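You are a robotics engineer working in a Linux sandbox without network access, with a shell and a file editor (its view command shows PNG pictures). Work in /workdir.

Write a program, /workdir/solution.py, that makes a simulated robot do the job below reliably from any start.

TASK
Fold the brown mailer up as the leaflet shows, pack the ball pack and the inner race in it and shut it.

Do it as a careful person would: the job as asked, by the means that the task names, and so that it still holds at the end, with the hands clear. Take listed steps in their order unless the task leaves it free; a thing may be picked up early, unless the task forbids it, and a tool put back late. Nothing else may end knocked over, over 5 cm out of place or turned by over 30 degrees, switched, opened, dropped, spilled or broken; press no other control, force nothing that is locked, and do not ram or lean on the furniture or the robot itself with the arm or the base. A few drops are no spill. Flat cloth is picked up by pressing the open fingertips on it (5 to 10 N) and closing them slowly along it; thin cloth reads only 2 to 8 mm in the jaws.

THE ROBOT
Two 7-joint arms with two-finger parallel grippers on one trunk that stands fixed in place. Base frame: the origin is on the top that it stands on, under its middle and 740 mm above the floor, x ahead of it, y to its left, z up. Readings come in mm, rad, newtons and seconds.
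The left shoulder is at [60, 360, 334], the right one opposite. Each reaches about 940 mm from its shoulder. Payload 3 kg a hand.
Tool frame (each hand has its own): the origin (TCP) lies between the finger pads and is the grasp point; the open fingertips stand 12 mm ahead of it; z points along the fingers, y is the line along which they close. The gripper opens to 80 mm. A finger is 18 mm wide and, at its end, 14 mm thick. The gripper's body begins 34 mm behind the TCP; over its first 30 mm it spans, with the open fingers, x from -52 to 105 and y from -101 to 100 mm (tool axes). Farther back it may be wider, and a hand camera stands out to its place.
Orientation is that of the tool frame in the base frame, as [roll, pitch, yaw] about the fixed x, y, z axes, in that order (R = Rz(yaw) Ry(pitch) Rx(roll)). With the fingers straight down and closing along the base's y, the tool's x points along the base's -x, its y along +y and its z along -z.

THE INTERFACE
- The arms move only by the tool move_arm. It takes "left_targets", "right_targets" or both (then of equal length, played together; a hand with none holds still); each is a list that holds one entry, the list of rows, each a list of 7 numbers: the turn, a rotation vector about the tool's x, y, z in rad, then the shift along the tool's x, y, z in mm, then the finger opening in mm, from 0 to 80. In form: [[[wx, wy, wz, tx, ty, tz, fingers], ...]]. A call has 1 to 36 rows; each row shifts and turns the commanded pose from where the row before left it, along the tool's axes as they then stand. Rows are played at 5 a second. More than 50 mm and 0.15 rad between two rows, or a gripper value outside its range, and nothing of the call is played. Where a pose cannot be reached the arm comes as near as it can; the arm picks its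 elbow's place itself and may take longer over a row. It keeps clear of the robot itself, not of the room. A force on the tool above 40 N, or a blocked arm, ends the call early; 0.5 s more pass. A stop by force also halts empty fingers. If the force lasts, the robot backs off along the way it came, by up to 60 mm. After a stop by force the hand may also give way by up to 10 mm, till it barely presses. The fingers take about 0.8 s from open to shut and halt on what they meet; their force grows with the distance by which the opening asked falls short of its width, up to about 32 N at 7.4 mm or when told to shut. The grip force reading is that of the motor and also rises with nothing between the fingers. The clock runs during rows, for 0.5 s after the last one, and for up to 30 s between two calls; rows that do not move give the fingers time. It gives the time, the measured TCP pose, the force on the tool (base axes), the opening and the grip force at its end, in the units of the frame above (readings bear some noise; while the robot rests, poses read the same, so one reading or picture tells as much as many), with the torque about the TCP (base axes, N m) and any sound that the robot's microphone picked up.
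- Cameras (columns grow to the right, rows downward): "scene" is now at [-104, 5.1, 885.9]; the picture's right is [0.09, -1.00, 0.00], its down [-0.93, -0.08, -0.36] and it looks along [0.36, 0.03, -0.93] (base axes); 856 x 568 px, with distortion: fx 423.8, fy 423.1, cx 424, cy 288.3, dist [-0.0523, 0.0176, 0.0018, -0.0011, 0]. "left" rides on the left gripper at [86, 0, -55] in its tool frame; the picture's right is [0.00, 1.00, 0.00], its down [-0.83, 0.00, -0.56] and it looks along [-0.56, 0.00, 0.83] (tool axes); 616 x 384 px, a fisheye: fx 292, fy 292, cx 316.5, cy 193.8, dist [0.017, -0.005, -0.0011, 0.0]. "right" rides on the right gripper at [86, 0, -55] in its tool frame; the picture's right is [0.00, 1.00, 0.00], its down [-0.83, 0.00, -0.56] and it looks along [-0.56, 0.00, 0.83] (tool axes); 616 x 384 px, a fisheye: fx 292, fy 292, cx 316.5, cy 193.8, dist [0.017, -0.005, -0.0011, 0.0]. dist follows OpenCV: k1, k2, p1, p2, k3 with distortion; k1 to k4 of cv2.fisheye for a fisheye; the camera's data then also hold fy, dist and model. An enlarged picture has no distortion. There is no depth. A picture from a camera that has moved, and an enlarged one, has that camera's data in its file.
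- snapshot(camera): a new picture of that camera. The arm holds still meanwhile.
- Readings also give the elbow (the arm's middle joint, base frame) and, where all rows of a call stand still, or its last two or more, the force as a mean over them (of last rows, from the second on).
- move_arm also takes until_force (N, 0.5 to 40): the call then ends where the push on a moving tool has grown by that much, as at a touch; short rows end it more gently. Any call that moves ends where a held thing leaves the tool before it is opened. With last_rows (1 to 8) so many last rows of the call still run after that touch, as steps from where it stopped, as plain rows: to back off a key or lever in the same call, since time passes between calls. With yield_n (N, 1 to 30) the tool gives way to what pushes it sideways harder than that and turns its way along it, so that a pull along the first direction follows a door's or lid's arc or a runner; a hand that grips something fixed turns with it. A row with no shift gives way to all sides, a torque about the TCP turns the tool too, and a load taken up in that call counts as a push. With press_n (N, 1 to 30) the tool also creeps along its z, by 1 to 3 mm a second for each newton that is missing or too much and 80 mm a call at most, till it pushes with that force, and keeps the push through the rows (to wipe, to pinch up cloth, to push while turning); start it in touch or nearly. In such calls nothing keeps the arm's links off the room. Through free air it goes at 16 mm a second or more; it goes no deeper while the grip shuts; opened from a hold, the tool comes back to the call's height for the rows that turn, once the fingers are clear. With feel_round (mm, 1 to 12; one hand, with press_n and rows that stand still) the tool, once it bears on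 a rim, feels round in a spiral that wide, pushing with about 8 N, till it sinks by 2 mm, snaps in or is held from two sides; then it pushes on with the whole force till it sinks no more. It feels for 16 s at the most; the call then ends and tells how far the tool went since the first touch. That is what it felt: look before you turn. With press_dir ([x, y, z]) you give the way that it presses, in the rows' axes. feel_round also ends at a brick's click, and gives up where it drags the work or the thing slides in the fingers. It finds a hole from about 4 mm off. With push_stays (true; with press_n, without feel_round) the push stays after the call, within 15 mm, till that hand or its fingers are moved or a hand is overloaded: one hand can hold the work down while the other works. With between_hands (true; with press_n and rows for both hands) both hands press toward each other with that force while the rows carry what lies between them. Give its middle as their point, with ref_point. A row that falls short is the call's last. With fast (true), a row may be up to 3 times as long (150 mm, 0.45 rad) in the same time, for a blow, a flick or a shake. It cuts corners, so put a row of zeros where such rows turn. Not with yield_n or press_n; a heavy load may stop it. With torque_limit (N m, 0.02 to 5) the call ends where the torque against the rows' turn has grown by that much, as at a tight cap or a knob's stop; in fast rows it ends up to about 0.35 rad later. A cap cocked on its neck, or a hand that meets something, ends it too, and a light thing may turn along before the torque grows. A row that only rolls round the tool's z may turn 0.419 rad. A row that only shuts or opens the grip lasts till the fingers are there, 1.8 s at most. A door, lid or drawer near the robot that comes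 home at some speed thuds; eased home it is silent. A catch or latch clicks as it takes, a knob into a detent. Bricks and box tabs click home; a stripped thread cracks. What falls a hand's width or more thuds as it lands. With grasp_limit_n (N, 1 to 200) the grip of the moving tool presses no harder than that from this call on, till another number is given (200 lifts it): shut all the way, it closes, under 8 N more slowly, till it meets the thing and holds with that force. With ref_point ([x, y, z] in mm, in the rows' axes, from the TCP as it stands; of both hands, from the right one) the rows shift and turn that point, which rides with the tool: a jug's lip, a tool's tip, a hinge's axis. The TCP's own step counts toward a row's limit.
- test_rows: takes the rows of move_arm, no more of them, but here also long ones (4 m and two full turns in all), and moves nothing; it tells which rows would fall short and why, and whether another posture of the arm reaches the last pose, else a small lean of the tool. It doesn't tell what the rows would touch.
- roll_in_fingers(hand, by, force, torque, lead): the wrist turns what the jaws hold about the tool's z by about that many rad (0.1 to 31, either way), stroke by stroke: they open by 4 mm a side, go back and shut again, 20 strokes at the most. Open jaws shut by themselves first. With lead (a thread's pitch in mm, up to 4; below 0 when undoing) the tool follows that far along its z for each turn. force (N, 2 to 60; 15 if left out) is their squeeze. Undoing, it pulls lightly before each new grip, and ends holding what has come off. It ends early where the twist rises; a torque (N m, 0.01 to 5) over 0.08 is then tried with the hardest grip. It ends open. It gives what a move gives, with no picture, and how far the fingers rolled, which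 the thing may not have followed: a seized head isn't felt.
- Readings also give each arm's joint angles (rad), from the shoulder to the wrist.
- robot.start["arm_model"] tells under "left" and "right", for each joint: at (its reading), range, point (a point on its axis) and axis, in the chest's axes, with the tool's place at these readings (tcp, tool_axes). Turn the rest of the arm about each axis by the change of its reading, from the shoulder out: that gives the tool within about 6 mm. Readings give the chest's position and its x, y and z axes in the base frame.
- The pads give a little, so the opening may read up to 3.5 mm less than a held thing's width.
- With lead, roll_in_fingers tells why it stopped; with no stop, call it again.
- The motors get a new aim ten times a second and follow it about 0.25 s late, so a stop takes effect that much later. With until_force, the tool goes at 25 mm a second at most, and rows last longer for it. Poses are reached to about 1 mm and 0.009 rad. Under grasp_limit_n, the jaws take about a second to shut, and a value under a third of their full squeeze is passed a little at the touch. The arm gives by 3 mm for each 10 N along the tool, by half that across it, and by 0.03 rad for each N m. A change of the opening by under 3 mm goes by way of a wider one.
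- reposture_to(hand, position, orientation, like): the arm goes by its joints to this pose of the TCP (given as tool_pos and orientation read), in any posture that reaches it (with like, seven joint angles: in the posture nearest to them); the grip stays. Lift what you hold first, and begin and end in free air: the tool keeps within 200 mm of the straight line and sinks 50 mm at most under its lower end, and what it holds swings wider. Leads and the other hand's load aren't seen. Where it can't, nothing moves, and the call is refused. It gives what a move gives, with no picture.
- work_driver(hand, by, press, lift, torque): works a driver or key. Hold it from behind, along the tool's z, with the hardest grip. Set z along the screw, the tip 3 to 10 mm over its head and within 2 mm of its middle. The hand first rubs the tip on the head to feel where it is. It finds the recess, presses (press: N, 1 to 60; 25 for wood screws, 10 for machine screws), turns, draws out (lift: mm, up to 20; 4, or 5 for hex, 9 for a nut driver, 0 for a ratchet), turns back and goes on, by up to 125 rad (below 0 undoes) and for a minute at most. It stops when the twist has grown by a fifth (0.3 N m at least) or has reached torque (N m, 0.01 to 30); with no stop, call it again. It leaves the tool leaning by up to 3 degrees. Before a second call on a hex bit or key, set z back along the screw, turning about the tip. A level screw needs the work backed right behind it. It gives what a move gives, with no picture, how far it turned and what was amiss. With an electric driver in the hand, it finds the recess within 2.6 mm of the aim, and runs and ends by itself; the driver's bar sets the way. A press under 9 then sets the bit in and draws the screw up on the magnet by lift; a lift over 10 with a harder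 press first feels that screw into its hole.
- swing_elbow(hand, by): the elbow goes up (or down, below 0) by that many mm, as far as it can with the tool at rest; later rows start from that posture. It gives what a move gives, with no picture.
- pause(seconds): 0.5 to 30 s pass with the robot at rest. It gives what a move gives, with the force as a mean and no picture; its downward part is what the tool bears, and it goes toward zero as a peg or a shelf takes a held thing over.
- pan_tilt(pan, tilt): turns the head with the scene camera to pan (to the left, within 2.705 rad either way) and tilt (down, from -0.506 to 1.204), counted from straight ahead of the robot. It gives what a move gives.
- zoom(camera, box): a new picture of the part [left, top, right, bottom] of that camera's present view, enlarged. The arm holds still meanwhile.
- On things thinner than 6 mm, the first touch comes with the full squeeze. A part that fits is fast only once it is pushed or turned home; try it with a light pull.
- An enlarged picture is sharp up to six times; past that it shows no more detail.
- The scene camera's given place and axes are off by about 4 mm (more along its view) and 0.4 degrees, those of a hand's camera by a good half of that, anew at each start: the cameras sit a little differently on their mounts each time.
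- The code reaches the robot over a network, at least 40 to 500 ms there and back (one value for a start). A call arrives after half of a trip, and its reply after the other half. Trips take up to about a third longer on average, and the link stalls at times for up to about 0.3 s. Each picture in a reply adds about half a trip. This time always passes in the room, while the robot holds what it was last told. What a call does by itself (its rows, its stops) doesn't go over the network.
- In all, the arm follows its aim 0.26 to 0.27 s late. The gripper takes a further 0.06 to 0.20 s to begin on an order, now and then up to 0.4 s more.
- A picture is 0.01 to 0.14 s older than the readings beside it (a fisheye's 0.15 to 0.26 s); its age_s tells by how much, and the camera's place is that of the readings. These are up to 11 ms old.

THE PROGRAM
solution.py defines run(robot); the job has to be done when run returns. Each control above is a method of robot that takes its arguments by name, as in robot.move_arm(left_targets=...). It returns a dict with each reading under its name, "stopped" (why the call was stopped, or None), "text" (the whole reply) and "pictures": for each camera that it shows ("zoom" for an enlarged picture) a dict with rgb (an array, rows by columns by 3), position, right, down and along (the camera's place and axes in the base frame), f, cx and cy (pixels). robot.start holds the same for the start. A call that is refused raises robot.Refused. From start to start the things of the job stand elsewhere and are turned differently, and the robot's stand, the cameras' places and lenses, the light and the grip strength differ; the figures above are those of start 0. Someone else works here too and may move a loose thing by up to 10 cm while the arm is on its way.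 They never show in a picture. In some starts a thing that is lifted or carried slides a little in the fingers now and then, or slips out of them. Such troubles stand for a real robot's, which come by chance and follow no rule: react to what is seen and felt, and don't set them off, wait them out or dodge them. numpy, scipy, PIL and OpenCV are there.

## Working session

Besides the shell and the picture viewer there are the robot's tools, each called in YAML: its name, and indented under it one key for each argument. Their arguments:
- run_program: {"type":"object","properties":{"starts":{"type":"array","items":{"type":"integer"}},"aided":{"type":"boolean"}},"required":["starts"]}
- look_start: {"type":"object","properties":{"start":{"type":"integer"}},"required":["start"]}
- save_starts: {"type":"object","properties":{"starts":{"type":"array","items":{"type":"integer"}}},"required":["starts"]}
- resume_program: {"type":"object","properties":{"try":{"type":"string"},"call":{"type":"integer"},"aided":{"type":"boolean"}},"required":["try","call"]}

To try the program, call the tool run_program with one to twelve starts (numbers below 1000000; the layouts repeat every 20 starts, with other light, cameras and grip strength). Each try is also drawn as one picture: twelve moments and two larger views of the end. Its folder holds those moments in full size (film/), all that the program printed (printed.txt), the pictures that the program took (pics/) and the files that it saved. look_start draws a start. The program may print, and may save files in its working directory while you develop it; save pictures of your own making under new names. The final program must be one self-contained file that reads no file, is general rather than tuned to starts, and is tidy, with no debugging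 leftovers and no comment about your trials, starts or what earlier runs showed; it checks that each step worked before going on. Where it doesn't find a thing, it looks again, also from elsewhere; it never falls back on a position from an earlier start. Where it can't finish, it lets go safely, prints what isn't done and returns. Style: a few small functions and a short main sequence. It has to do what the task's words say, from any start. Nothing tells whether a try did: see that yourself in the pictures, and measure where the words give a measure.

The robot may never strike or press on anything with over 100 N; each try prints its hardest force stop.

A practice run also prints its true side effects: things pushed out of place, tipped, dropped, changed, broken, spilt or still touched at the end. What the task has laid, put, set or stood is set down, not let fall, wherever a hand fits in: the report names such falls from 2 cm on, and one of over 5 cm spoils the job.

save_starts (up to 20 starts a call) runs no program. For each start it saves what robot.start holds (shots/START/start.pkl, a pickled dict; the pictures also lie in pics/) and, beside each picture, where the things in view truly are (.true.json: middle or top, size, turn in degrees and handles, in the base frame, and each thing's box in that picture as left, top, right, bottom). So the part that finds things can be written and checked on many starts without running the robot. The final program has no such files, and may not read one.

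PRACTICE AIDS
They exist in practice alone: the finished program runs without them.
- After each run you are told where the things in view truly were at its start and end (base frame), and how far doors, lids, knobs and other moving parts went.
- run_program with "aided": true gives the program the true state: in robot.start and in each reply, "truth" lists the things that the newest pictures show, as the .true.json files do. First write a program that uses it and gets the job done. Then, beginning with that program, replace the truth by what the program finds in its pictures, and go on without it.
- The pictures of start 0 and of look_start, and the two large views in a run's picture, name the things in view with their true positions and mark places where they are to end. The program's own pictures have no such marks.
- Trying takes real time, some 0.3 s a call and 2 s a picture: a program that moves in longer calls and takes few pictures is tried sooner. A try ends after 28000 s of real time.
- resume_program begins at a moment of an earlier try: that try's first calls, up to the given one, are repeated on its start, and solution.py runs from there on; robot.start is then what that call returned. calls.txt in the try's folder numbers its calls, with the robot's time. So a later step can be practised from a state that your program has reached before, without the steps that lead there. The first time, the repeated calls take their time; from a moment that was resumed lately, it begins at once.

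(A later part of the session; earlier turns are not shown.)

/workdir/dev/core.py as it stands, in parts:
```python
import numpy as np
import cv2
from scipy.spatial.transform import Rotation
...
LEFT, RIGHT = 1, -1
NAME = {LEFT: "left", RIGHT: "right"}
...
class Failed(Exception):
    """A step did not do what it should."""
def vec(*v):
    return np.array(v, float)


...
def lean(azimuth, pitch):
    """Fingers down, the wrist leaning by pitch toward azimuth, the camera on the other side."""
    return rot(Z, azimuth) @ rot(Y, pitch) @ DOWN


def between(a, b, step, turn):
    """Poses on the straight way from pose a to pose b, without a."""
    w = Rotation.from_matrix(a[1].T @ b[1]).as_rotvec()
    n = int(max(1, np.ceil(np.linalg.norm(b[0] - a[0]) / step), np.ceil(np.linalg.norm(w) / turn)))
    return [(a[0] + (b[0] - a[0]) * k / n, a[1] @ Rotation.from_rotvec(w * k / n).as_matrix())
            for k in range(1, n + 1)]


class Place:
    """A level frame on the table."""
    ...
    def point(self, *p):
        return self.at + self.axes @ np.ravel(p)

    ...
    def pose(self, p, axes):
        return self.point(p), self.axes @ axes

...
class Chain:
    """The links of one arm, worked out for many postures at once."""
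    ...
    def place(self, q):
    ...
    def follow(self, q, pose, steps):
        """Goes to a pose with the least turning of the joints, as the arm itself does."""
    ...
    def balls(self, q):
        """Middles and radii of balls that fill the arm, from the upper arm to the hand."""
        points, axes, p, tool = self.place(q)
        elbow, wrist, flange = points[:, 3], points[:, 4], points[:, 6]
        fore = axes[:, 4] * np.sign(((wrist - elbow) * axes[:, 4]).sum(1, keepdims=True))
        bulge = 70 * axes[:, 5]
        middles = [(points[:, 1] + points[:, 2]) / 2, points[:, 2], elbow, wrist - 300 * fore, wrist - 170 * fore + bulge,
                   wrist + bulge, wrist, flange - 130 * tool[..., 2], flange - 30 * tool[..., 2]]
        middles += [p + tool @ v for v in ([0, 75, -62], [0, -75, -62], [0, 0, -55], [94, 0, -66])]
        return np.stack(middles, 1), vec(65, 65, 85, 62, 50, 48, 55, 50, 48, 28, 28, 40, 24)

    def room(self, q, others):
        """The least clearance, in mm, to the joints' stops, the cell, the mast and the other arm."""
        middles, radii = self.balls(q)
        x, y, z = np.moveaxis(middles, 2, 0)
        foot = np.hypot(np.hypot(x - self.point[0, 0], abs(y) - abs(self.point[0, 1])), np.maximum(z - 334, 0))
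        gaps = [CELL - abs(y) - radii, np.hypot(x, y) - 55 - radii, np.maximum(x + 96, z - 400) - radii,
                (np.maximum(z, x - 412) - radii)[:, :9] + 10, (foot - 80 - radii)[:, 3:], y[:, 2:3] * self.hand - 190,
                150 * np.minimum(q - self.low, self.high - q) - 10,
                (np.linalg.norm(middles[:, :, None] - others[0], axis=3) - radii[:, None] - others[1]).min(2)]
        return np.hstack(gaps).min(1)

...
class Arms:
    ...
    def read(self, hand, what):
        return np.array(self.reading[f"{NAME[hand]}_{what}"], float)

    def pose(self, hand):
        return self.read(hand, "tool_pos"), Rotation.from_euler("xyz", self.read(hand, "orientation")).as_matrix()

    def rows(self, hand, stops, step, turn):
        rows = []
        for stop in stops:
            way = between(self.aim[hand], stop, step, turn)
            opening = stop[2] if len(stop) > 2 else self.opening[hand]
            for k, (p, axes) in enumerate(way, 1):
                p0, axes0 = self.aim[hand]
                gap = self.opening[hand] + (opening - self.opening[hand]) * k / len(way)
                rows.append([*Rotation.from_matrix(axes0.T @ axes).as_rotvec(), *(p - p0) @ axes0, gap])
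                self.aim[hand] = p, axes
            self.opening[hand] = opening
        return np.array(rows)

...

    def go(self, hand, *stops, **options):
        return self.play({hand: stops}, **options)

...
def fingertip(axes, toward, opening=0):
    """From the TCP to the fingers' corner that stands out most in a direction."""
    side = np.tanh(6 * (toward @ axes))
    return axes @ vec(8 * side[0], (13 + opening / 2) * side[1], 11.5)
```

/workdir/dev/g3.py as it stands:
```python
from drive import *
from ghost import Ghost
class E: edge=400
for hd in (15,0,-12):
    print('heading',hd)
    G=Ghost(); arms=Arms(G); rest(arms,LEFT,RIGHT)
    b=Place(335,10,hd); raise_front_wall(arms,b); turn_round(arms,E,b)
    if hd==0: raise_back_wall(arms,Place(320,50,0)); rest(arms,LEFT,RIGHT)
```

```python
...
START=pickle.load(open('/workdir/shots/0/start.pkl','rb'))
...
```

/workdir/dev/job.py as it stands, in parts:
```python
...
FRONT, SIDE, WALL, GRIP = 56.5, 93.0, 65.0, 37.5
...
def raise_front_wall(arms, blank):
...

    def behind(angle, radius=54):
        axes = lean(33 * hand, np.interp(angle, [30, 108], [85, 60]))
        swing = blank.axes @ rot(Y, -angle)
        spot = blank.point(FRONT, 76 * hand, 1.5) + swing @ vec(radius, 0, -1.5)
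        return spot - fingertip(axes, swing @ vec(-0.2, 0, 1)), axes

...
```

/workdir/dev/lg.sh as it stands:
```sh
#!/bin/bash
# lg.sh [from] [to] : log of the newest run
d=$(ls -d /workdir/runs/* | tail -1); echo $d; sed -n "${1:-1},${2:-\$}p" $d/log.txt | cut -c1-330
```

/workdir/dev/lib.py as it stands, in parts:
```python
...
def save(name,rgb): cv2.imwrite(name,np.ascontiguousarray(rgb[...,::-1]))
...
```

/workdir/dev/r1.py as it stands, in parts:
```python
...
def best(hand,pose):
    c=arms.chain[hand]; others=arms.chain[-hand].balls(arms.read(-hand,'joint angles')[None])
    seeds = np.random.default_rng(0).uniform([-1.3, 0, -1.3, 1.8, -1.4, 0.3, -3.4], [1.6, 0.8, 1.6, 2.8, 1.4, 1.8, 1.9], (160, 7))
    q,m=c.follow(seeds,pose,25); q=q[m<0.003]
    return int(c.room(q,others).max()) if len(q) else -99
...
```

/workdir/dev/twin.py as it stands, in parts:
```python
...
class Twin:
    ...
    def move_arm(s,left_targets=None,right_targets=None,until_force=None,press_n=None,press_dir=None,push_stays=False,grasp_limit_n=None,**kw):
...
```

```bash
cd /workdir; dev/lg.sh; cat runs/038_start0/calls.txt | tail -12 | cut -c1-250
```

```text
/workdir/runs/038_start0
1 121 repo rest:8 l p[539.9,290.0,329.7] F[0,0,0] g0.1 [0.1,-0.2,0.1,2.3,0.0,1.0,0.1]  |  @312,24,2 y105 t0
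2 124 repo rest:8 r p[540.0,-289.9,330.3] F[1,0,0] g0.0 [0.2,-0.2,-0.0,2.3,-0.0,1.0,0.2]  |  @312,24,2 y105 t0
3 0 snap    |  @312,24,2 y105 t0
4 128 repo hold_down:47 l p[316.9,-16.7,145.2] F[0,1,0] g0.1 [0.7,0.1,0.3,2.6,-0.4,0.4,1.4]  |  @312,24,2 y105 t0
5 129 move hold_down:48 l p[317.5,-15.7,21.1] F[1,0,1] g59.6   |  @312,24,2 y105 t0
6 132 move hold_down:49 l p[317.3,-17.0,16.8] F[0,1,0] g59.6  stopped in row 7 (left hand): the force on the tool changed by as much as w |  @312,24,2 y105 t0
7 134 move hold_down:50 l p[317.4,-17.2,16.4] F[-1,3,14]T0.22 g60.0   |  @312,24,2 y105 t0
8 138 repo raise_front_:69 r p[514.6,-58.5,123.3] F[0,0,0] g0.0 [0.3,0.9,0.0,1.5,0.9,2.0,0.5]  |  @312,24,2 y105 t0
9 140 move raise_front_:70 l p[317.0,-17.0,16.7] F[-1,1,3] g60.0  r p[452.9,-18.4,-15.3] F[-1,-1,0] g0.0  stopped in row 6 (left hand): the force on the tool passed its limit at 40  |  @311,25,2 y106 t0
10 0 snap    |  @311,25,2 y106 t0
43 119.7 s move_arm
44 118.6 s move_arm
45 121.1 s reposture_to
46 124.0 s reposture_to
47 124.4 s snapshot
48 127.7 s reposture_to
49 129.3 s move_arm
50 131.6 s move_arm
51 134.3 s move_arm
52 137.5 s reposture_to
53 139.9 s move_arm
54 140.2 s snapshot
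```

```bash
cd /workdir/dev; python - <<'E'
s=open('core.py').read()
a=s.index("    def rows(self"); b=s.index("    def go(self")
s=s[:a]+'''    def track(self, hand, stops, step, turn):
        """One (position, axes, opening) for each row."""
        track = [(*self.aim[hand], self.opening[hand])]
        for stop in stops:
            way, gap = between(track[-1], stop, step, turn), track[-1][2]
            gaps = np.linspace(gap, stop[2] if len(stop) > 2 else gap, len(way) + 1)[1:]
            track += [(*pose, gap) for pose, gap in zip(way, gaps)]
        return track[1:]

    def rows(self, hand, track):
        rows = []
        for p, axes, gap in track:
            p0, axes0 = self.aim[hand]
            rows.append([*Rotation.from_matrix(axes0.T @ axes).as_rotvec(), *(p - p0) @ axes0, gap])
            self.aim[hand], self.opening[hand] = (p, axes), gap
        return [np.array(rows).tolist()]

    def play(self, ways, step=40, turn=0.13, jolts=2, **options):
        """Moves the hands together, going on gently after a short jolt. Returns whether a touch that was asked for ended it."""
        tracks = {h: [(*self.aim[h], self.opening[h])] for h in self.bearing}
        tracks.update({h: self.track(h, stops, step, turn) for h, stops in ways.items()})
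        while count := max(map(len, tracks.values())):
            tracks = {h: t + t[-1:] * (count - len(t)) for h, t in tracks.items()}
            self.reading = self.robot.move_arm(**{f"{NAME[h]}_targets": self.rows(h, t[:36]) for h, t in tracks.items()}, **options)
            stopped = self.reading["stopped"] or ("out of reach" if "out of reach" in self.reading["text"] else "")
            self.aim.update({h: self.pose(h) for h in NAME if stopped or h not in tracks})
            if "as much as was asked" in stopped:
                return True
            if not stopped:
                tracks = {h: t[36:] for h, t in tracks.items()}
                continue
            row, jolts = re.search(r"row (\\d+).*passed its limit", stopped), jolts - 1
            if not row or jolts < 0:
                raise Failed(stopped)
            k = max(int(row[1]) - 2, 0)
            back = {h: between(self.aim[h], t[k], 1.5, 0.03) for h, t in tracks.items()}
            count = max(map(len, back.values()))
            tracks = {h: [(*pose, t[k][2]) for pose in back[h] + back[h][-1:] * (count - len(back[h]))] + t[k:] for h, t in tracks.items()}
        return False

'''+s[b:]
s=s.replace("import numpy as np\n","import re\n\nimport numpy as np\n",1)
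open('core.py','w').write(s)
s=open('job.py').read()
s=s.replace("axes = lean(33 * hand, np.interp","axes = lean(33 * hand + 0.7 * blank.heading, np.interp").replace("radius=54","radius=55").replace("blank.point(FRONT, 76 * hand, 1.5)","blank.point(FRONT, 79 * hand, 1.5)")
open('job.py','w').write(s)
E
sed -i 's/; turn_round(arms,E,b)//; /if hd==0/d' g3.py; python g3.py
```

```text
heading 15
heading 0
heading -12
```

resume_program:
  try: "025_start0"
  call: 44
  aided: true

```text
start 0: the program ran to its end; ended at 173 s after 20 calls; force stops 0; side effects: parcel front is still touched; picture: runs/039_start0/film.png
truly, at the start (base frame, mm): brown mailer middle [230.0, -18.0, 2.0], turned 71.0 degrees; ball pack middle [259.0, 381.0, 10.0], turned 33.0 degrees; brown mailer inside top [226.0, -16.0, 3.0], turned 71.0 degrees; inner race middle [225.0, -296.0, 10.0], turned 119.0 degrees; brown mailer front wall middle [314.0, -46.0, 2.0], turned to 0.0 degrees (shut 90.0, open 0.0); brown mailer right front ear middle [350.0, 63.0, 2.0], turned to -0.0 degrees (shut 90.0, open 0.0); brown mailer left front ear middle [276.0, -155.0, 2.0], turned to -0.0 degrees (shut 90.0, open 0.0); brown mailer right inner wall middle [293.0, 169.0, 2.0], turned to 0.0 degrees (shut 90.0, open 0.0); brown mailer right wall top middle [282.0, 136.0, 2.0], turned to 0.0 degrees (shut 90.0, open 0.0)
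truly, at the end (base frame, mm): brown mailer middle [311.0, 27.0, 2.0], turned 104.0 degrees; ball pack middle [259.0, 381.0, 10.0], turned 33.0 degrees; brown mailer inside top [307.0, 26.0, 3.0], turned 104.0 degrees; inner race middle [225.0, -296.0, 10.0], turned 119.0 degrees; brown mailer front wall middle [373.0, 42.0, 33.0], turned to 76.7 degrees (shut 90.0, open 0.0); brown mailer right front ear middle [345.0, 153.0, 32.0], turned to 0.0 degrees (shut 90.0, open 0.0); brown mailer right outer wall middle [281.0, 149.0, 2.0], turned to 0.1 degrees (shut 90.0, open 0.0); brown mailer right wall top middle [272.0, 184.0, 2.0], turned to -0.0 degrees (shut 90.0, open 0.0); brown mailer left front ear middle [401.0, -70.0, 32.0], turned to 0.0 degrees (shut 90.0, open 0.0); brown mailer back wall middle [225.0, 5.0, 2.0], turned to 0.0 degrees (shut 90.0, open 0.0); brown mailer right inner wall middle [264.0, 218.0, 2.0], turned to -0.0 degrees (shut 90.0, open 0.0); brown mailer right back ear middle [199.0, 117.0, 2.0], turned to 0.0 degrees (shut 90.0, open 0.0); brown mailer left outer wall middle [342.0, -96.0, 2.0], turned to 0.0 degrees (shut 90.0, open 0.0); brown mailer left wall top middle [350.0, -131.0, 2.0], turned to 1.0 degrees (shut 90.0, open 0.0); brown mailer left back ear middle [254.0, -106.0, 2.0], turned to 0.0 degrees (shut 90.0, open 0.0); brown mailer lid middle [140.0, -16.0, 2.0], turned to 0.0 degrees (shut 90.0, open 0.0)
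truly, parts that move: brown mailer front wall turns from 90 (shut) to 0 (open) degrees: 0 at the start, 0 to 107.1 on the way, 76.7 at the end; brown mailer right front ear turns from 90 (shut) to 0 (open) degrees: -0 at the start, -0 to -0 on the way, 0 at the end; brown mailer left front ear turns from 90 (shut) to 0 (open) degrees: -0 at the start, -0 to -0 on the way, 0 at the end; brown mailer right inner wall turns from 90 (shut) to 0 (open) degrees: 0 at the start, 0 to 0 on the way, -0 at the end; brown mailer right wall top turns from 90 (shut) to 0 (open) degrees: 0 at the start, 0 to 0 on the way, -0 at the end; brown mailer left back ear turns from 90 (shut) to 0 (open) degrees: 0 at the start, 0 to 0 on the way, 0 at the end; brown mailer left wall top turns from 90 (shut) to 0 (open) degrees: 1.3 at the start, 1 to 1.3 on the way, 1 at the end; brown mailer left outer wall turns from 90 (shut) to 0 (open) degrees: -0 at the start, -0 to 0.1 on the way, 0 at the end
FAILED stopped in row 4 (right hand): the held thing left the tool; the commanded pose is now the measured one
```

```bash
cd /workdir; dev/lg.sh 7
```

```text
/workdir/runs/039_start0
7 135 move hold_down:50 l p[317.7,-16.7,16.5] F[0,1,13] g59.7   |  @312,24,2 y105 t0
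8 138 repo raise_front_:69 r p[514.4,-58.8,123.1] F[0,0,0] g0.0 [0.3,1.0,0.0,1.3,0.8,2.1,0.5]  |  @312,24,2 y105 t0
9 140 move raise_front_:70 l p[317.7,-16.7,16.5] F[0,0,12] g59.7  r p[454.8,-20.7,-15.6] F[0,0,0] g0.0   |  @312,24,2 y105 t0
10 147 move raise_front_:71 l p[317.6,-16.8,16.5] F[-2,3,14] g59.7  r p[387.2,-32.1,63.6] F[2,1,1] g0.0   | F107 @312,24,2 y106 t0
11 150 move raise_front_:72 l p[317.6,-16.8,16.5] F[-2,2,14] g59.7  r p[492.0,-51.2,55.2] F[0,1,0] g0.0   | F54 @312,24,2 y106 t0
12 152 move lift_off:55 l p[317.7,-15.6,127.1] F[0,0,-1] g59.7   | F54 @312,24,2 y106 t0
13 153 move raise_front_:74 r p[491.7,-50.2,166.6] F[0,0,0] g0.0   | F54 @312,24,2 y106 t0
14 156 repo rest:8 r p[540.2,-290.2,330.4] F[0,0,0] g0.0 [0.2,-0.2,-0.0,2.3,-0.0,1.0,0.2]  | F54 @312,24,2 y106 t0
15 159 repo rest:8 l p[539.6,290.7,330.2] F[0,-1,-1] g59.7 [0.1,-0.2,-0.0,2.3,0.0,1.0,0.1]  | F54 @312,24,2 y106 t0
16 0 snap    | F54 @312,24,2 y106 t0
17 167 repo grip_front_w:89 r p[383.3,87.9,243.1] F[1,0,0] g0.0 [-0.2,0.7,1.4,2.0,-0.8,1.3,-3.5]  | F54 @312,24,2 y106 t0
18 171 move grip_front_w:90 r p[382.1,87.4,43.2] F[0,1,0] g20.3   | F54 @312,24,2 y106 t0
19 172 move grip_front_w:91 r p[365.9,83.2,47.3] F[0,0,1] g7.1  stopped in row 4 (right hand): the held thing left the tool; the commanded  | F77 @311,26,2 y104 t0
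20 0 snap    | F77 @311,27,2 y104 t0
```

```bash
cd /workdir/dev; sed -i 's/r"row (\\d+).\*passed its limit"/r"row (\\d+).*(passed its limit|left the tool)"/' core.py; grep -n "passed its" core.py
```

```text
175:            row, jolts = re.search(r"row (\d+).*(passed its limit|left the tool)", stopped), jolts - 1
```

resume_program:
  try: "025_start0"
  call: 44
  aided: true

```text
start 0: the program ran to its end; ended at 261 s after 50 calls; force stops 3, the hardest at 47 N; side effects: parcel front is still touched; parcel left back ear is still touched; picture: runs/040_start0/film.png
truly, at the start (base frame, mm): brown mailer middle [230.0, -18.0, 2.0], turned 71.0 degrees; ball pack middle [259.0, 381.0, 10.0], turned 33.0 degrees; brown mailer inside top [226.0, -16.0, 3.0], turned 71.0 degrees; inner race middle [225.0, -296.0, 10.0], turned 119.0 degrees; brown mailer front wall middle [314.0, -46.0, 2.0], turned to 0.0 degrees (shut 90.0, open 0.0); brown mailer right front ear middle [350.0, 63.0, 2.0], turned to -0.0 degrees (shut 90.0, open 0.0); brown mailer left front ear middle [276.0, -155.0, 2.0], turned to -0.0 degrees (shut 90.0, open 0.0); brown mailer right inner wall middle [293.0, 169.0, 2.0], turned to 0.0 degrees (shut 90.0, open 0.0); brown mailer right wall top middle [282.0, 136.0, 2.0], turned to 0.0 degrees (shut 90.0, open 0.0)
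truly, at the end (base frame, mm): brown mailer middle [324.0, 10.0, 2.0], turned -117.0 degrees; ball pack middle [259.0, 381.0, 10.0], turned 33.0 degrees; brown mailer inside top [328.0, 8.0, 3.0], turned -117.0 degrees; inner race middle [225.0, -296.0, 10.0], turned 119.0 degrees; brown mailer left back ear middle [437.0, 81.0, 31.0], turned to -11.4 degrees (shut 90.0, open 0.0); brown mailer front wall middle [274.0, 36.0, 34.0], turned to 89.5 degrees (shut 90.0, open 0.0); brown mailer left lid wing middle [437.0, 70.0, 121.0], turned to 18.9 degrees (shut 90.0, open 0.0); brown mailer right front ear middle [222.0, -67.0, 33.0], turned to 0.0 degrees (shut 90.0, open 0.0); brown mailer left outer wall middle [382.0, 122.0, 2.0], turned to 0.6 degrees (shut 90.0, open 0.0); brown mailer left wall top middle [398.0, 153.0, 2.0], turned to 0.6 degrees (shut 90.0, open 0.0); brown mailer right outer wall middle [267.0, -103.0, 2.0], turned to 0.0 degrees (shut 90.0, open 0.0); brown mailer left inner wall middle [415.0, 185.0, 3.0], turned to 0.1 degrees (shut 90.0, open 0.0); brown mailer back wall middle [381.0, -19.0, 34.0], turned to 78.6 degrees (shut 90.0, open 0.0); brown mailer right wall top middle [251.0, -134.0, 2.0], turned to -0.0 degrees (shut 90.0, open 0.0); brown mailer left front ear middle [327.0, 138.0, 33.0], turned to 0.0 degrees (shut 90.0, open 0.0); brown mailer right back ear middle [328.0, -121.0, 33.0], turned to 0.0 degrees (shut 90.0, open 0.0)
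truly, parts that move: brown mailer front wall turns from 90 (shut) to 0 (open) degrees: 0 at the start, 0 to 107.3 on the way, 89.5 at the end; brown mailer right front ear turns from 90 (shut) to 0 (open) degrees: -0 at the start, -0 to -0 on the way, 0 at the end; brown mailer left front ear turns from 90 (shut) to 0 (open) degrees: -0 at the start, -0 to -0 on the way, 0 at the end; brown mailer right inner wall turns from 90 (shut) to 0 (open) degrees: 0 at the start, 0 to 0 on the way, -0 at the end; brown mailer right wall top turns from 90 (shut) to 0 (open) degrees: 0 at the start, 0 to 0 on the way, -0 at the end; brown mailer left back ear turns from 90 (shut) to 0 (open) degrees: 0 at the start, -16.6 to 0.1 on the way, -11.4 at the end; brown mailer left wall top turns from 90 (shut) to 0 (open) degrees: 1.3 at the start, 0.6 to 1.3 on the way, 0.6 at the end; brown mailer left outer wall turns from 90 (shut) to 0 (open) degrees: -0 at the start, -0.1 to 0.6 on the way, 0.6 at the end
FAILED stopped in row 12 (left hand): the force on the tool passed its limit at 42 N (the readings are from after the stop); the commanded pose is now the measured one
```

```bash
cd /workdir; dev/lg.sh 17
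```

```text
/workdir/runs/040_start0
17 166 repo grip_front_w:89 r p[382.0,88.8,243.8] F[-1,0,0] g0.0 [-0.2,0.6,1.4,2.0,-0.8,1.3,-3.5]  | F54 @311,25,2 y106 t0
18 170 move grip_front_w:90 r p[382.2,88.0,43.0] F[0,1,0] g20.4   | F54 @311,25,2 y106 t0
19 171 move grip_front_w:91 r p[365.5,83.7,47.2] F[0,0,-1] g11.0  stopped in row 5 (right hand): the held thing left the tool; the commanded  | F73 @310,26,2 y104 t0
20 174 move grip_front_w:91 r p[365.7,85.0,41.7] F[1,2,10]T0.20 g9.7   | F69 @307,27,2 y104 t0
21 175 move grip_front_w:92 r p[364.7,86.0,43.0] F[-4,-3,14]T0.19 g2.6   | F89 @321,30,2 y106 t0
22 183 move grip_front_w:94 r p[329.6,-54.7,42.7] F[3,0,18]T0.41 g2.6   | F88 @317,16,2 y334 t0
23 188 move grip_front_w:94 r p[250.9,7.4,42.6] F[2,-6,23]T0.39 g2.6   | F88 @308,50,2 y271 t0
24 190 move let_go:102 r p[220.8,7.3,132.6] F[0,0,1] g60.0   | F54 @316,50,2 y272 t0
25 0 snap    | F54 @316,50,2 y272 t0
26 195 repo hold_down:47 r p[299.8,60.3,145.3] F[0,0,0] g60.0 [0.2,0.2,0.8,2.5,-0.6,0.5,1.3]  | F54 @316,50,2 y272 t0
27 196 move hold_down:48 r p[300.3,60.0,20.1] F[0,-1,1] g60.0   | F54 @316,50,2 y272 t0
28 199 move hold_down:49 r p[300.1,60.4,16.7] F[0,-1,1] g60.0  stopped in row 9 (right hand): the force on the tool changed by as much as  | F54 @316,50,2 y272 t0
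29 202 move hold_down:50 r p[300.2,60.4,16.4] F[0,-4,15] g60.0   | F54 @316,50,2 y272 t0
30 205 repo raise_back_w:121 l p[552.2,219.8,132.8] F[1,0,0] g59.7 [0.1,0.7,-0.2,1.9,1.2,1.8,0.4]  | F54 @316,51,2 y272 t0
31 207 move raise_back_w:122 l p[502.4,189.0,-31.5] F[0,1,1] g0.0  r p[300.2,60.5,16.4] F[-1,-2,15] g60.0   | F54 @316,51,2 y272 t0
32 214 move raise_back_w:123 l p[344.7,176.0,138.5] F[2,1,0] g0.0  r p[299.6,61.4,16.3] F[-2,-2,14]T0.19 g60.0   | lw43 F54 B91 L4 T-3 @316,51,2 y273 t0
33 217 move raise_back_w:124 l p[488.7,182.3,80.7] F[0,0,0] g0.0  r p[299.6,61.4,16.3] F[-2,-1,13]T0.17 g60.0   | lw19 F54 B40 @316,51,2 y273 t0
34 219 move raise_back_w:125 l p[503.2,226.9,210.4] F[-1,1,-1] g0.0  r p[299.6,61.4,16.3] F[-2,-1,15] g60.0   | F54 B40 lw19 @316,51,2 y273 t0
35 220 move lift_off:55 r p[299.7,61.0,126.1] F[0,0,0] g60.0   | F54 B40 lw19 @316,51,2 y273 t0
36 223 repo rest:8 l p[540.3,289.6,330.3] F[0,0,0] g0.0 [0.2,-0.2,-0.0,2.3,-0.0,1.0,0.2]  | F54 B40 lw19 @316,51,2 y273 t0
37 226 repo rest:8 r p[540.3,-290.1,330.2] F[0,0,0] g60.0 [0.1,-0.2,0.0,2.3,0.0,1.0,0.1]  | lw19 B40 @316,51,2 y273 t0
38 0 snap    | lw19 B40 @316,51,2 y273 t0
39 230 repo grip_front_w:89 r p[234.1,4.9,243.6] F[0,0,0] g60.0 [0.4,-0.5,0.7,2.7,0.6,0.7,-0.9]  | F54 B40 lw19 @316,51,2 y273 t0
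40 233 move grip_front_w:90 r p[234.2,5.0,43.3] F[0,0,0] g20.2   | F54 B39 @316,51,2 y273 t0
41 236 move grip_front_w:91 r p[251.3,6.1,40.6] F[-1,-1,7] g9.6   | F69 B38 @322,48,2 y270 t0
42 242 move grip_front_w:92 r p[252.3,6.6,41.5] F[2,1,11]T0.21 g3.4   | F87 B37 @309,50,2 y272 t0
43 245 move grip_front_w:94 r p[260.0,-1.6,40.2] F[-1,-1,11]T0.21 g3.4   | F90 B35 @330,3,2 y238 t0
44 0 snap    | F90 B35 @330,3,2 y238 t0
45 248 repo fold_ears:151 l p[510.8,136.0,150.0] F[0,0,0] g0.0 [0.1,0.5,0.0,2.0,1.0,1.5,0.5]  | F90 lw19 B35 @330,2,2 y237 t0
46 250 move fold_ear:142 l p[506.1,48.9,43.5] F[0,0,-1] g0.0  r p[260.2,-1.6,40.2] F[-1,-1,10]T0.20 g3.2   | F90 lw19 B35 @330,2,2 y237 t0
47 253 move fold_ear:143 l p[459.9,85.8,58.5] F[-2,0,4]T0.36 g3.3  r p[252.9,-1.5,40.3] F[-1,4,2]T0.50 g3.8  stopped in row 10 (left hand): the force on the tool passed its limit at 47 | lbe-17 F89 lw19 B71 @322,11,2 y244 t0
48 257 move fold_ear:143 l p[456.7,88.0,59.1] F[-1,-2,5]T0.25 g0.2  r p[254.3,-1.6,39.9] F[0,3,1]T0.58 g4.0  stopped in row 14 (left hand): the force on the tool passed its limit at 45 | lbe-14 F90 lw19 B75 @323,10,2 y244 t0
49 260 move fold_ear:143 l p[455.1,88.3,60.5] F[-1,-2,5]T0.23 g0.2  r p[255.3,-1.1,40.3] F[0,3,1]T0.50 g4.1  stopped in row 12 (left hand): the force on the tool passed its limit at 42 | lbe-11 F90 lw19 B79 @325,10,2 y243 t0
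50 0 snap    | lbe-11 F90 lw19 B79 @325,10,2 y243 t0
```

```bash
cd /workdir; grep -n "def raise_back_wall" -A28 dev/job_v1.py; grep -h "raise_back" runs/029_start0/log.txt runs/027_start0/log.txt 2>/dev/null | cut -c1-220; ls runs/029_start0
```

```text
109:def raise_back_wall(arms, box):
110-    def behind(angle):
111-        azimuth, pitch, radius, y = (np.interp(angle, [85, 130], v) for v in ([70, 40], [85, 50], [135, 85], [120, 70]))
112-        swing, axes = rot(Y, -angle), lean(azimuth, pitch)
113-        spot = vec(FRONT, y, 1.5) + swing @ vec(radius, 0, -1.5)
114-        return box.pose(spot - fingertip(axes, swing @ vec(0, -0.2, 1)), axes)
115-
116-    hold_down(arms, RIGHT, box, (-10, -30, 3), DOWN)
117-    p, axes = behind(0)
118-    arms.prepare(LEFT, (p + vec(50, 30, 140), axes), *map(behind, range(0, 146, 20)))
119-    arms.go(LEFT, (p + vec(30, 40, -25), axes, 0), (p - 25 * Z, axes))
120-    arms.go(LEFT, *map(behind, [*range(0, 86, 5), *range(80, 35, -10)]))
121-    lift_off(arms, RIGHT)
122-    hold_down(arms, RIGHT, box, (0, -200, 3), rot(Y, 12) @ lean(90, 0))
123-    arms.go(LEFT, *map(behind, range(45, 146, 5)))
124-    arms.go(LEFT, *map(behind, range(140, 55, -10)))
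125-    arms.go(LEFT, arms.shifted(LEFT, 60, 60, 20))
126-    lift_off(arms, RIGHT)
127-
128-
129-def station(eyes, side):
130-    return Place(eyes.edge - 70, 0, -35 * side)
131-
132-
133-def fold_ear(arms, hand, box, end, slant):
134-    """end: 1 at the back wall, -1 at the front wall. slant: how many degrees that wall leans outward."""
135-    axes, out = lean(90 * hand, 70), 38 * np.tan(np.radians(slant))
136-
137-    def at(inward, y, opening=0):
26 193 repo raise_back_w:112 l p[540.0,223.3,133.5] F[-1,0,0] g0.1 [-0.1,0.7,0.0,2.0,1.1,1.7,0.4]  | F70 @299,61,2 y270 t0
27 195 move raise_back_w:113 l p[489.3,192.2,-31.9] F[0,0,-1] g0.1   | F70 @299,61,2 y270 t0
28 201 move raise_back_w:114 l p[475.2,186.5,79.0] F[1,0,-1] g0.1   | lw2 F70 B39 @300,61,2 y270 t0
29 202 move raise_back_w:115 r p[288.4,30.4,117.6] F[1,0,1] g0.2   | F70 B38 @298,60,2 y271 t0
34 218 move raise_back_w:117 l p[298.7,124.0,66.9] F[4,0,5] g0.1   | lbe-3 L6 B138 rbe-3 F70 @293,60,2 y272 t0
35 222 move raise_back_w:118 l p[440.2,186.2,110.6] F[0,0,0] g0.1   | B66 @293,60,2 y272 t0
36 223 move raise_back_w:119 l p[499.9,247.0,130.4] F[0,-1,0] g0.1   | F70 B66 @293,60,2 y272 t0
37 225 move raise_back_w:120 r p[290.6,-139.6,119.6] F[0,0,0] g0.2   | F70 B66 @293,60,2 y272 t0
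calls.txt
film
film.png
log.txt
pics
printed.txt
solution.py
```

View /workdir/runs/040_start0/film.png

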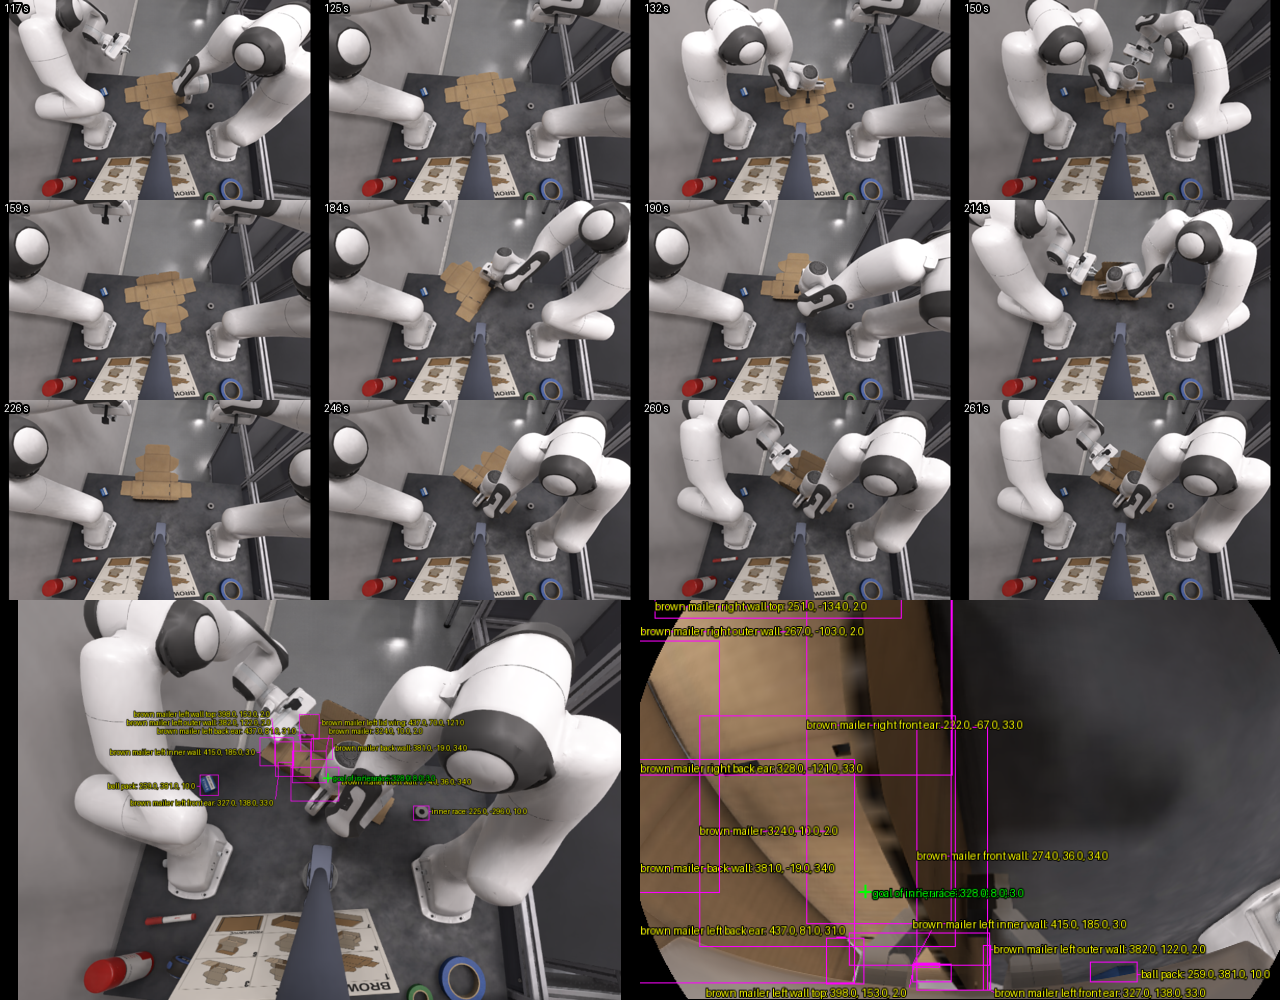

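```bash
cd /workdir; ls runs/040_start0/film runs/040_start0/pics; python - <<'E'
from PIL import Image
import glob
f=sorted(glob.glob('runs/040_start0/film/*.png'))
im=Image.open(f[7]); print(f[7],im.size); im.crop((280,110,600,350)).resize((1120,840),Image.LANCZOS).save('pics/m.png')
E
```

```text
runs/040_start0/film:
00_117s.png
01_125s.png
02_132s.png
03_150s.png
04_159s.png
05_184s.png
06_190s.png
07_214s.png
08_226s.png
09_246s.png
10_260s.png
11_261s.png

runs/040_start0/pics:
066_scene.json
066_scene.png
083_scene.json
083_scene.png
094_scene.json
094_scene.png
110_scene.json
110_scene.png
117_scene.json
117_scene.png
124_scene.json
124_scene.png
runs/040_start0/film/07_214s.png (640, 400)
```

View /workdir/pics/m.png

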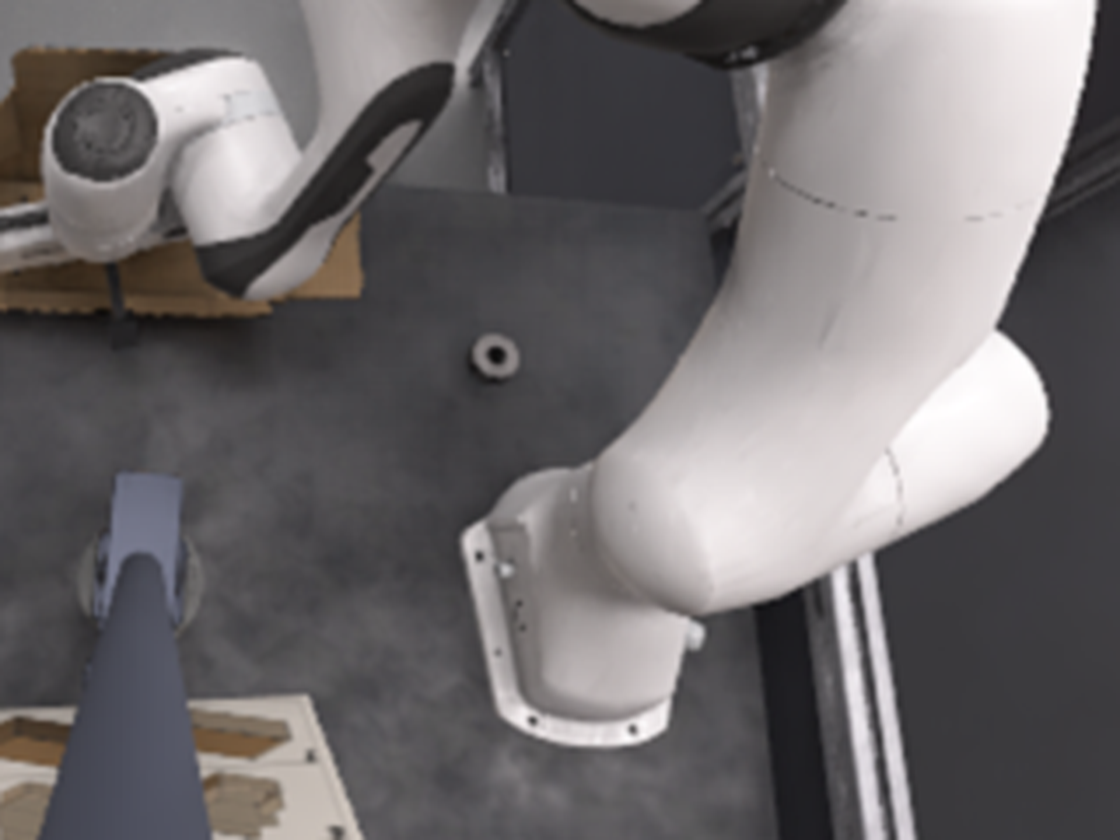

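```bash
cd /workdir/dev; python - <<'E'
s=open('core.py').read()
s=s.replace("wrist + bulge, wrist, flange - 130 * tool[..., 2], flange - 30 * tool[..., 2]]","wrist + bulge, wrist - bulge / 5, (wrist + flange) / 2, flange + 70 * tool[..., 2], flange - 35 * tool[..., 2]]")
open('/tmp/x.py','w').write(s)
from core import *
from ghost import START
c=Chain(START,RIGHT); q=np.array([START['right_joint angles']])
P,Ax,p,T=c.place(q); np.set_printoptions(precision=2,suppress=True); print(P[0].round(),Ax[0],p); print(c.balls(q)[0][0].round()); print(c.low,c.high)
E
```

```text
[[  60. -360.  334.]
 [  60. -360.  334.]
 [  72. -357.  650.]
 [ 149. -330.  647.]
 [ 496. -208.  509.]
 [ 496. -208.  509.]
 [ 580. -178.  402.]] [[ 0.    0.    1.  ]
 [-0.25  0.97  0.  ]
 [ 0.04  0.01  1.  ]
 [-0.33  0.94  0.  ]
 [ 0.79  0.28 -0.54]
 [-0.33  0.94  0.  ]
 [ 0.    0.   -1.  ]] [[ 579.54 -178.33  301.92]]
[[  66. -358.  492.]
 [  72. -357.  650.]
 [ 149. -330.  647.]
 [ 258. -292.  671.]
 [ 338. -189.  601.]
 [ 473. -142.  509.]
 [ 496. -208.  509.]
 [ 579. -179.  532.]
 [ 579. -178.  432.]
 [ 580. -103.  364.]
 [ 579. -253.  364.]
 [ 580. -178.  357.]
 [ 486. -178.  368.]]
[-2.86 -1.73 -2.86  0.1  -2.86 -0.58 -3.65] [2.86 1.73 2.86 3.04 2.86 3.12 2.08]
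```

```bash
cd /workdir/dev; python - <<'E'
s=open('core.py').read()
s=s.replace("wrist + bulge, wrist, flange - 130 * tool[..., 2], flange - 30 * tool[..., 2]]","wrist + bulge, wrist - bulge / 6, (wrist + over) / 2 - bulge / 5, over, flange - 85 * tool[..., 2], flange - 30 * tool[..., 2]]")
s=s.replace("        bulge = 70 * axes[:, 5]\n","        bulge, over = 70 * axes[:, 5], flange - 135 * tool[..., 2]\n")
s=s.replace("vec(65, 65, 85, 62, 50, 48, 55, 50, 48, 28, 28, 40, 24)","vec(65, 65, 85, 62, 50, 48, 54, 48, 50, 48, 48, 28, 28, 40, 24)").replace("[:, :9] + 10","[:, :11] + 10")
open('core.py','w').write(s)
E
cat > g4.py <<'E'
from core import *
from ghost import START
import itertools
np.set_printoptions(precision=1,suppress=True)
c=Chain(START,RIGHT); far=(np.array([[[600,300,400.]]]),np.array([10.]))
def bmax(box,q):
    M,r=c.balls(q); L=(M-box.at)@box.axes; best=np.full(len(q),140.)
    for B in range(140,80,-2):
        pts=np.array([[56.5+u*np.cos(np.radians(B)),y,u*np.sin(np.radians(B))] for u in range(40,240,15) for y in np.linspace(-1,1,9)*(138 if u<165 else 78)])
        d=(np.linalg.norm(L[:,:,None]-pts,axis=3)-r[:,None]).min((1,2)); best[d<0]=B
    return best
seeds=np.random.default_rng(0).uniform([-1.3,0,-1.3,1.8,-1.4,0.3,-3.4],[1.6,0.8,1.6,2.8,1.4,1.8,1.9],(120,7))
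for (bx,by,hd) in ((316,50,0),(330,0,0),(330,0,-25),(330,40,-25)):
  box=Place(bx,by,hd)
  for yaw,pitch,X0 in ((14,-10,-20),(14,0,-25),(14,-24,-20),(-10,-20,-20),(25,-24,-20)):
    p,ax=box.pose((X0,10,3),lean(yaw,pitch)); p=p-fingertip(ax,-Z)
    q,m=c.follow(seeds,(p,ax),30); q=q[m<0.003]
    if not len(q): continue
    room=c.room(q,far); B=bmax(box,q); ok=room>5
    if ok.any():
        i=np.argmax(B*ok+room/100); j=np.argmin(abs(q[:,2]-0.4)-ok*9); print((bx,by,hd),(yaw,pitch),'best B',B[i],'room %.0f'%room[i],q[i],'| typical',B[j],q[j])
    else: print((bx,by,hd),(yaw,pitch),'none',room.max().round())
E
python g4.py
```

```text
(316, 50, 0) (14, -10) best B 94.0 room 8 [ 0.7  0.5  0.2  2.4 -1.1  0.3  1.7] | typical 92.0 [ 0.5  0.6  0.4  2.3 -1.2  0.3  1.8]
(316, 50, 0) (14, 0) best B 98.0 room 8 [ 0.7  0.5  0.3  2.4 -0.5  0.3  1.2] | typical 96.0 [ 0.5  0.5  0.4  2.4 -0.7  0.3  1.3]
(316, 50, 0) (14, -24) none -29.0
(316, 50, 0) (-10, -20) none -31.0
(316, 50, 0) (25, -24) none -4.0
(330, 0, 0) (14, -10) best B 96.0 room 6 [ 0.9  0.5 -0.   2.5 -1.   0.1  1.6] | typical 92.0 [ 0.4  0.5  0.4  2.4 -1.3  0.3  1.8]
(330, 0, 0) (14, 0) best B 100.0 room 18 [ 0.7  0.4  0.2  2.5 -0.4  0.2  1. ] | typical 96.0 [ 0.5  0.5  0.4  2.5 -0.7  0.3  1.3]
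(330, 0, 0) (14, -24) none -27.0
(330, 0, 0) (-10, -20) none -38.0
(330, 0, 0) (25, -24) none 2.0
(330, 0, -25) (14, -10) best B 90.0 room 9 [ 0.8  0.5  0.1  2.4 -0.9  0.2  2. ] | typical 90.0 [ 0.8  0.5  0.1  2.4 -0.9  0.2  2. ]
(330, 0, -25) (14, 0) best B 94.0 room 12 [ 0.8  0.5  0.1  2.5 -0.3  0.2  1.4] | typical 88.0 [ 0.5  0.5  0.3  2.5 -0.6  0.3  1.7]
(330, 0, -25) (14, -24) none -31.0
(330, 0, -25) (-10, -20) none 1.0
(330, 0, -25) (25, -24) none -42.0
(330, 40, -25) (14, -10) none 5.0
(330, 40, -25) (14, 0) best B 90.0 room 11 [ 0.7  0.5  0.3  2.4 -0.5  0.3  1.6] | typical 88.0 [ 0.6  0.6  0.4  2.3 -0.6  0.3  1.7]
(330, 40, -25) (14, -24) none -37.0
(330, 40, -25) (-10, -20) none -1.0
(330, 40, -25) (25, -24) none -38.0
```

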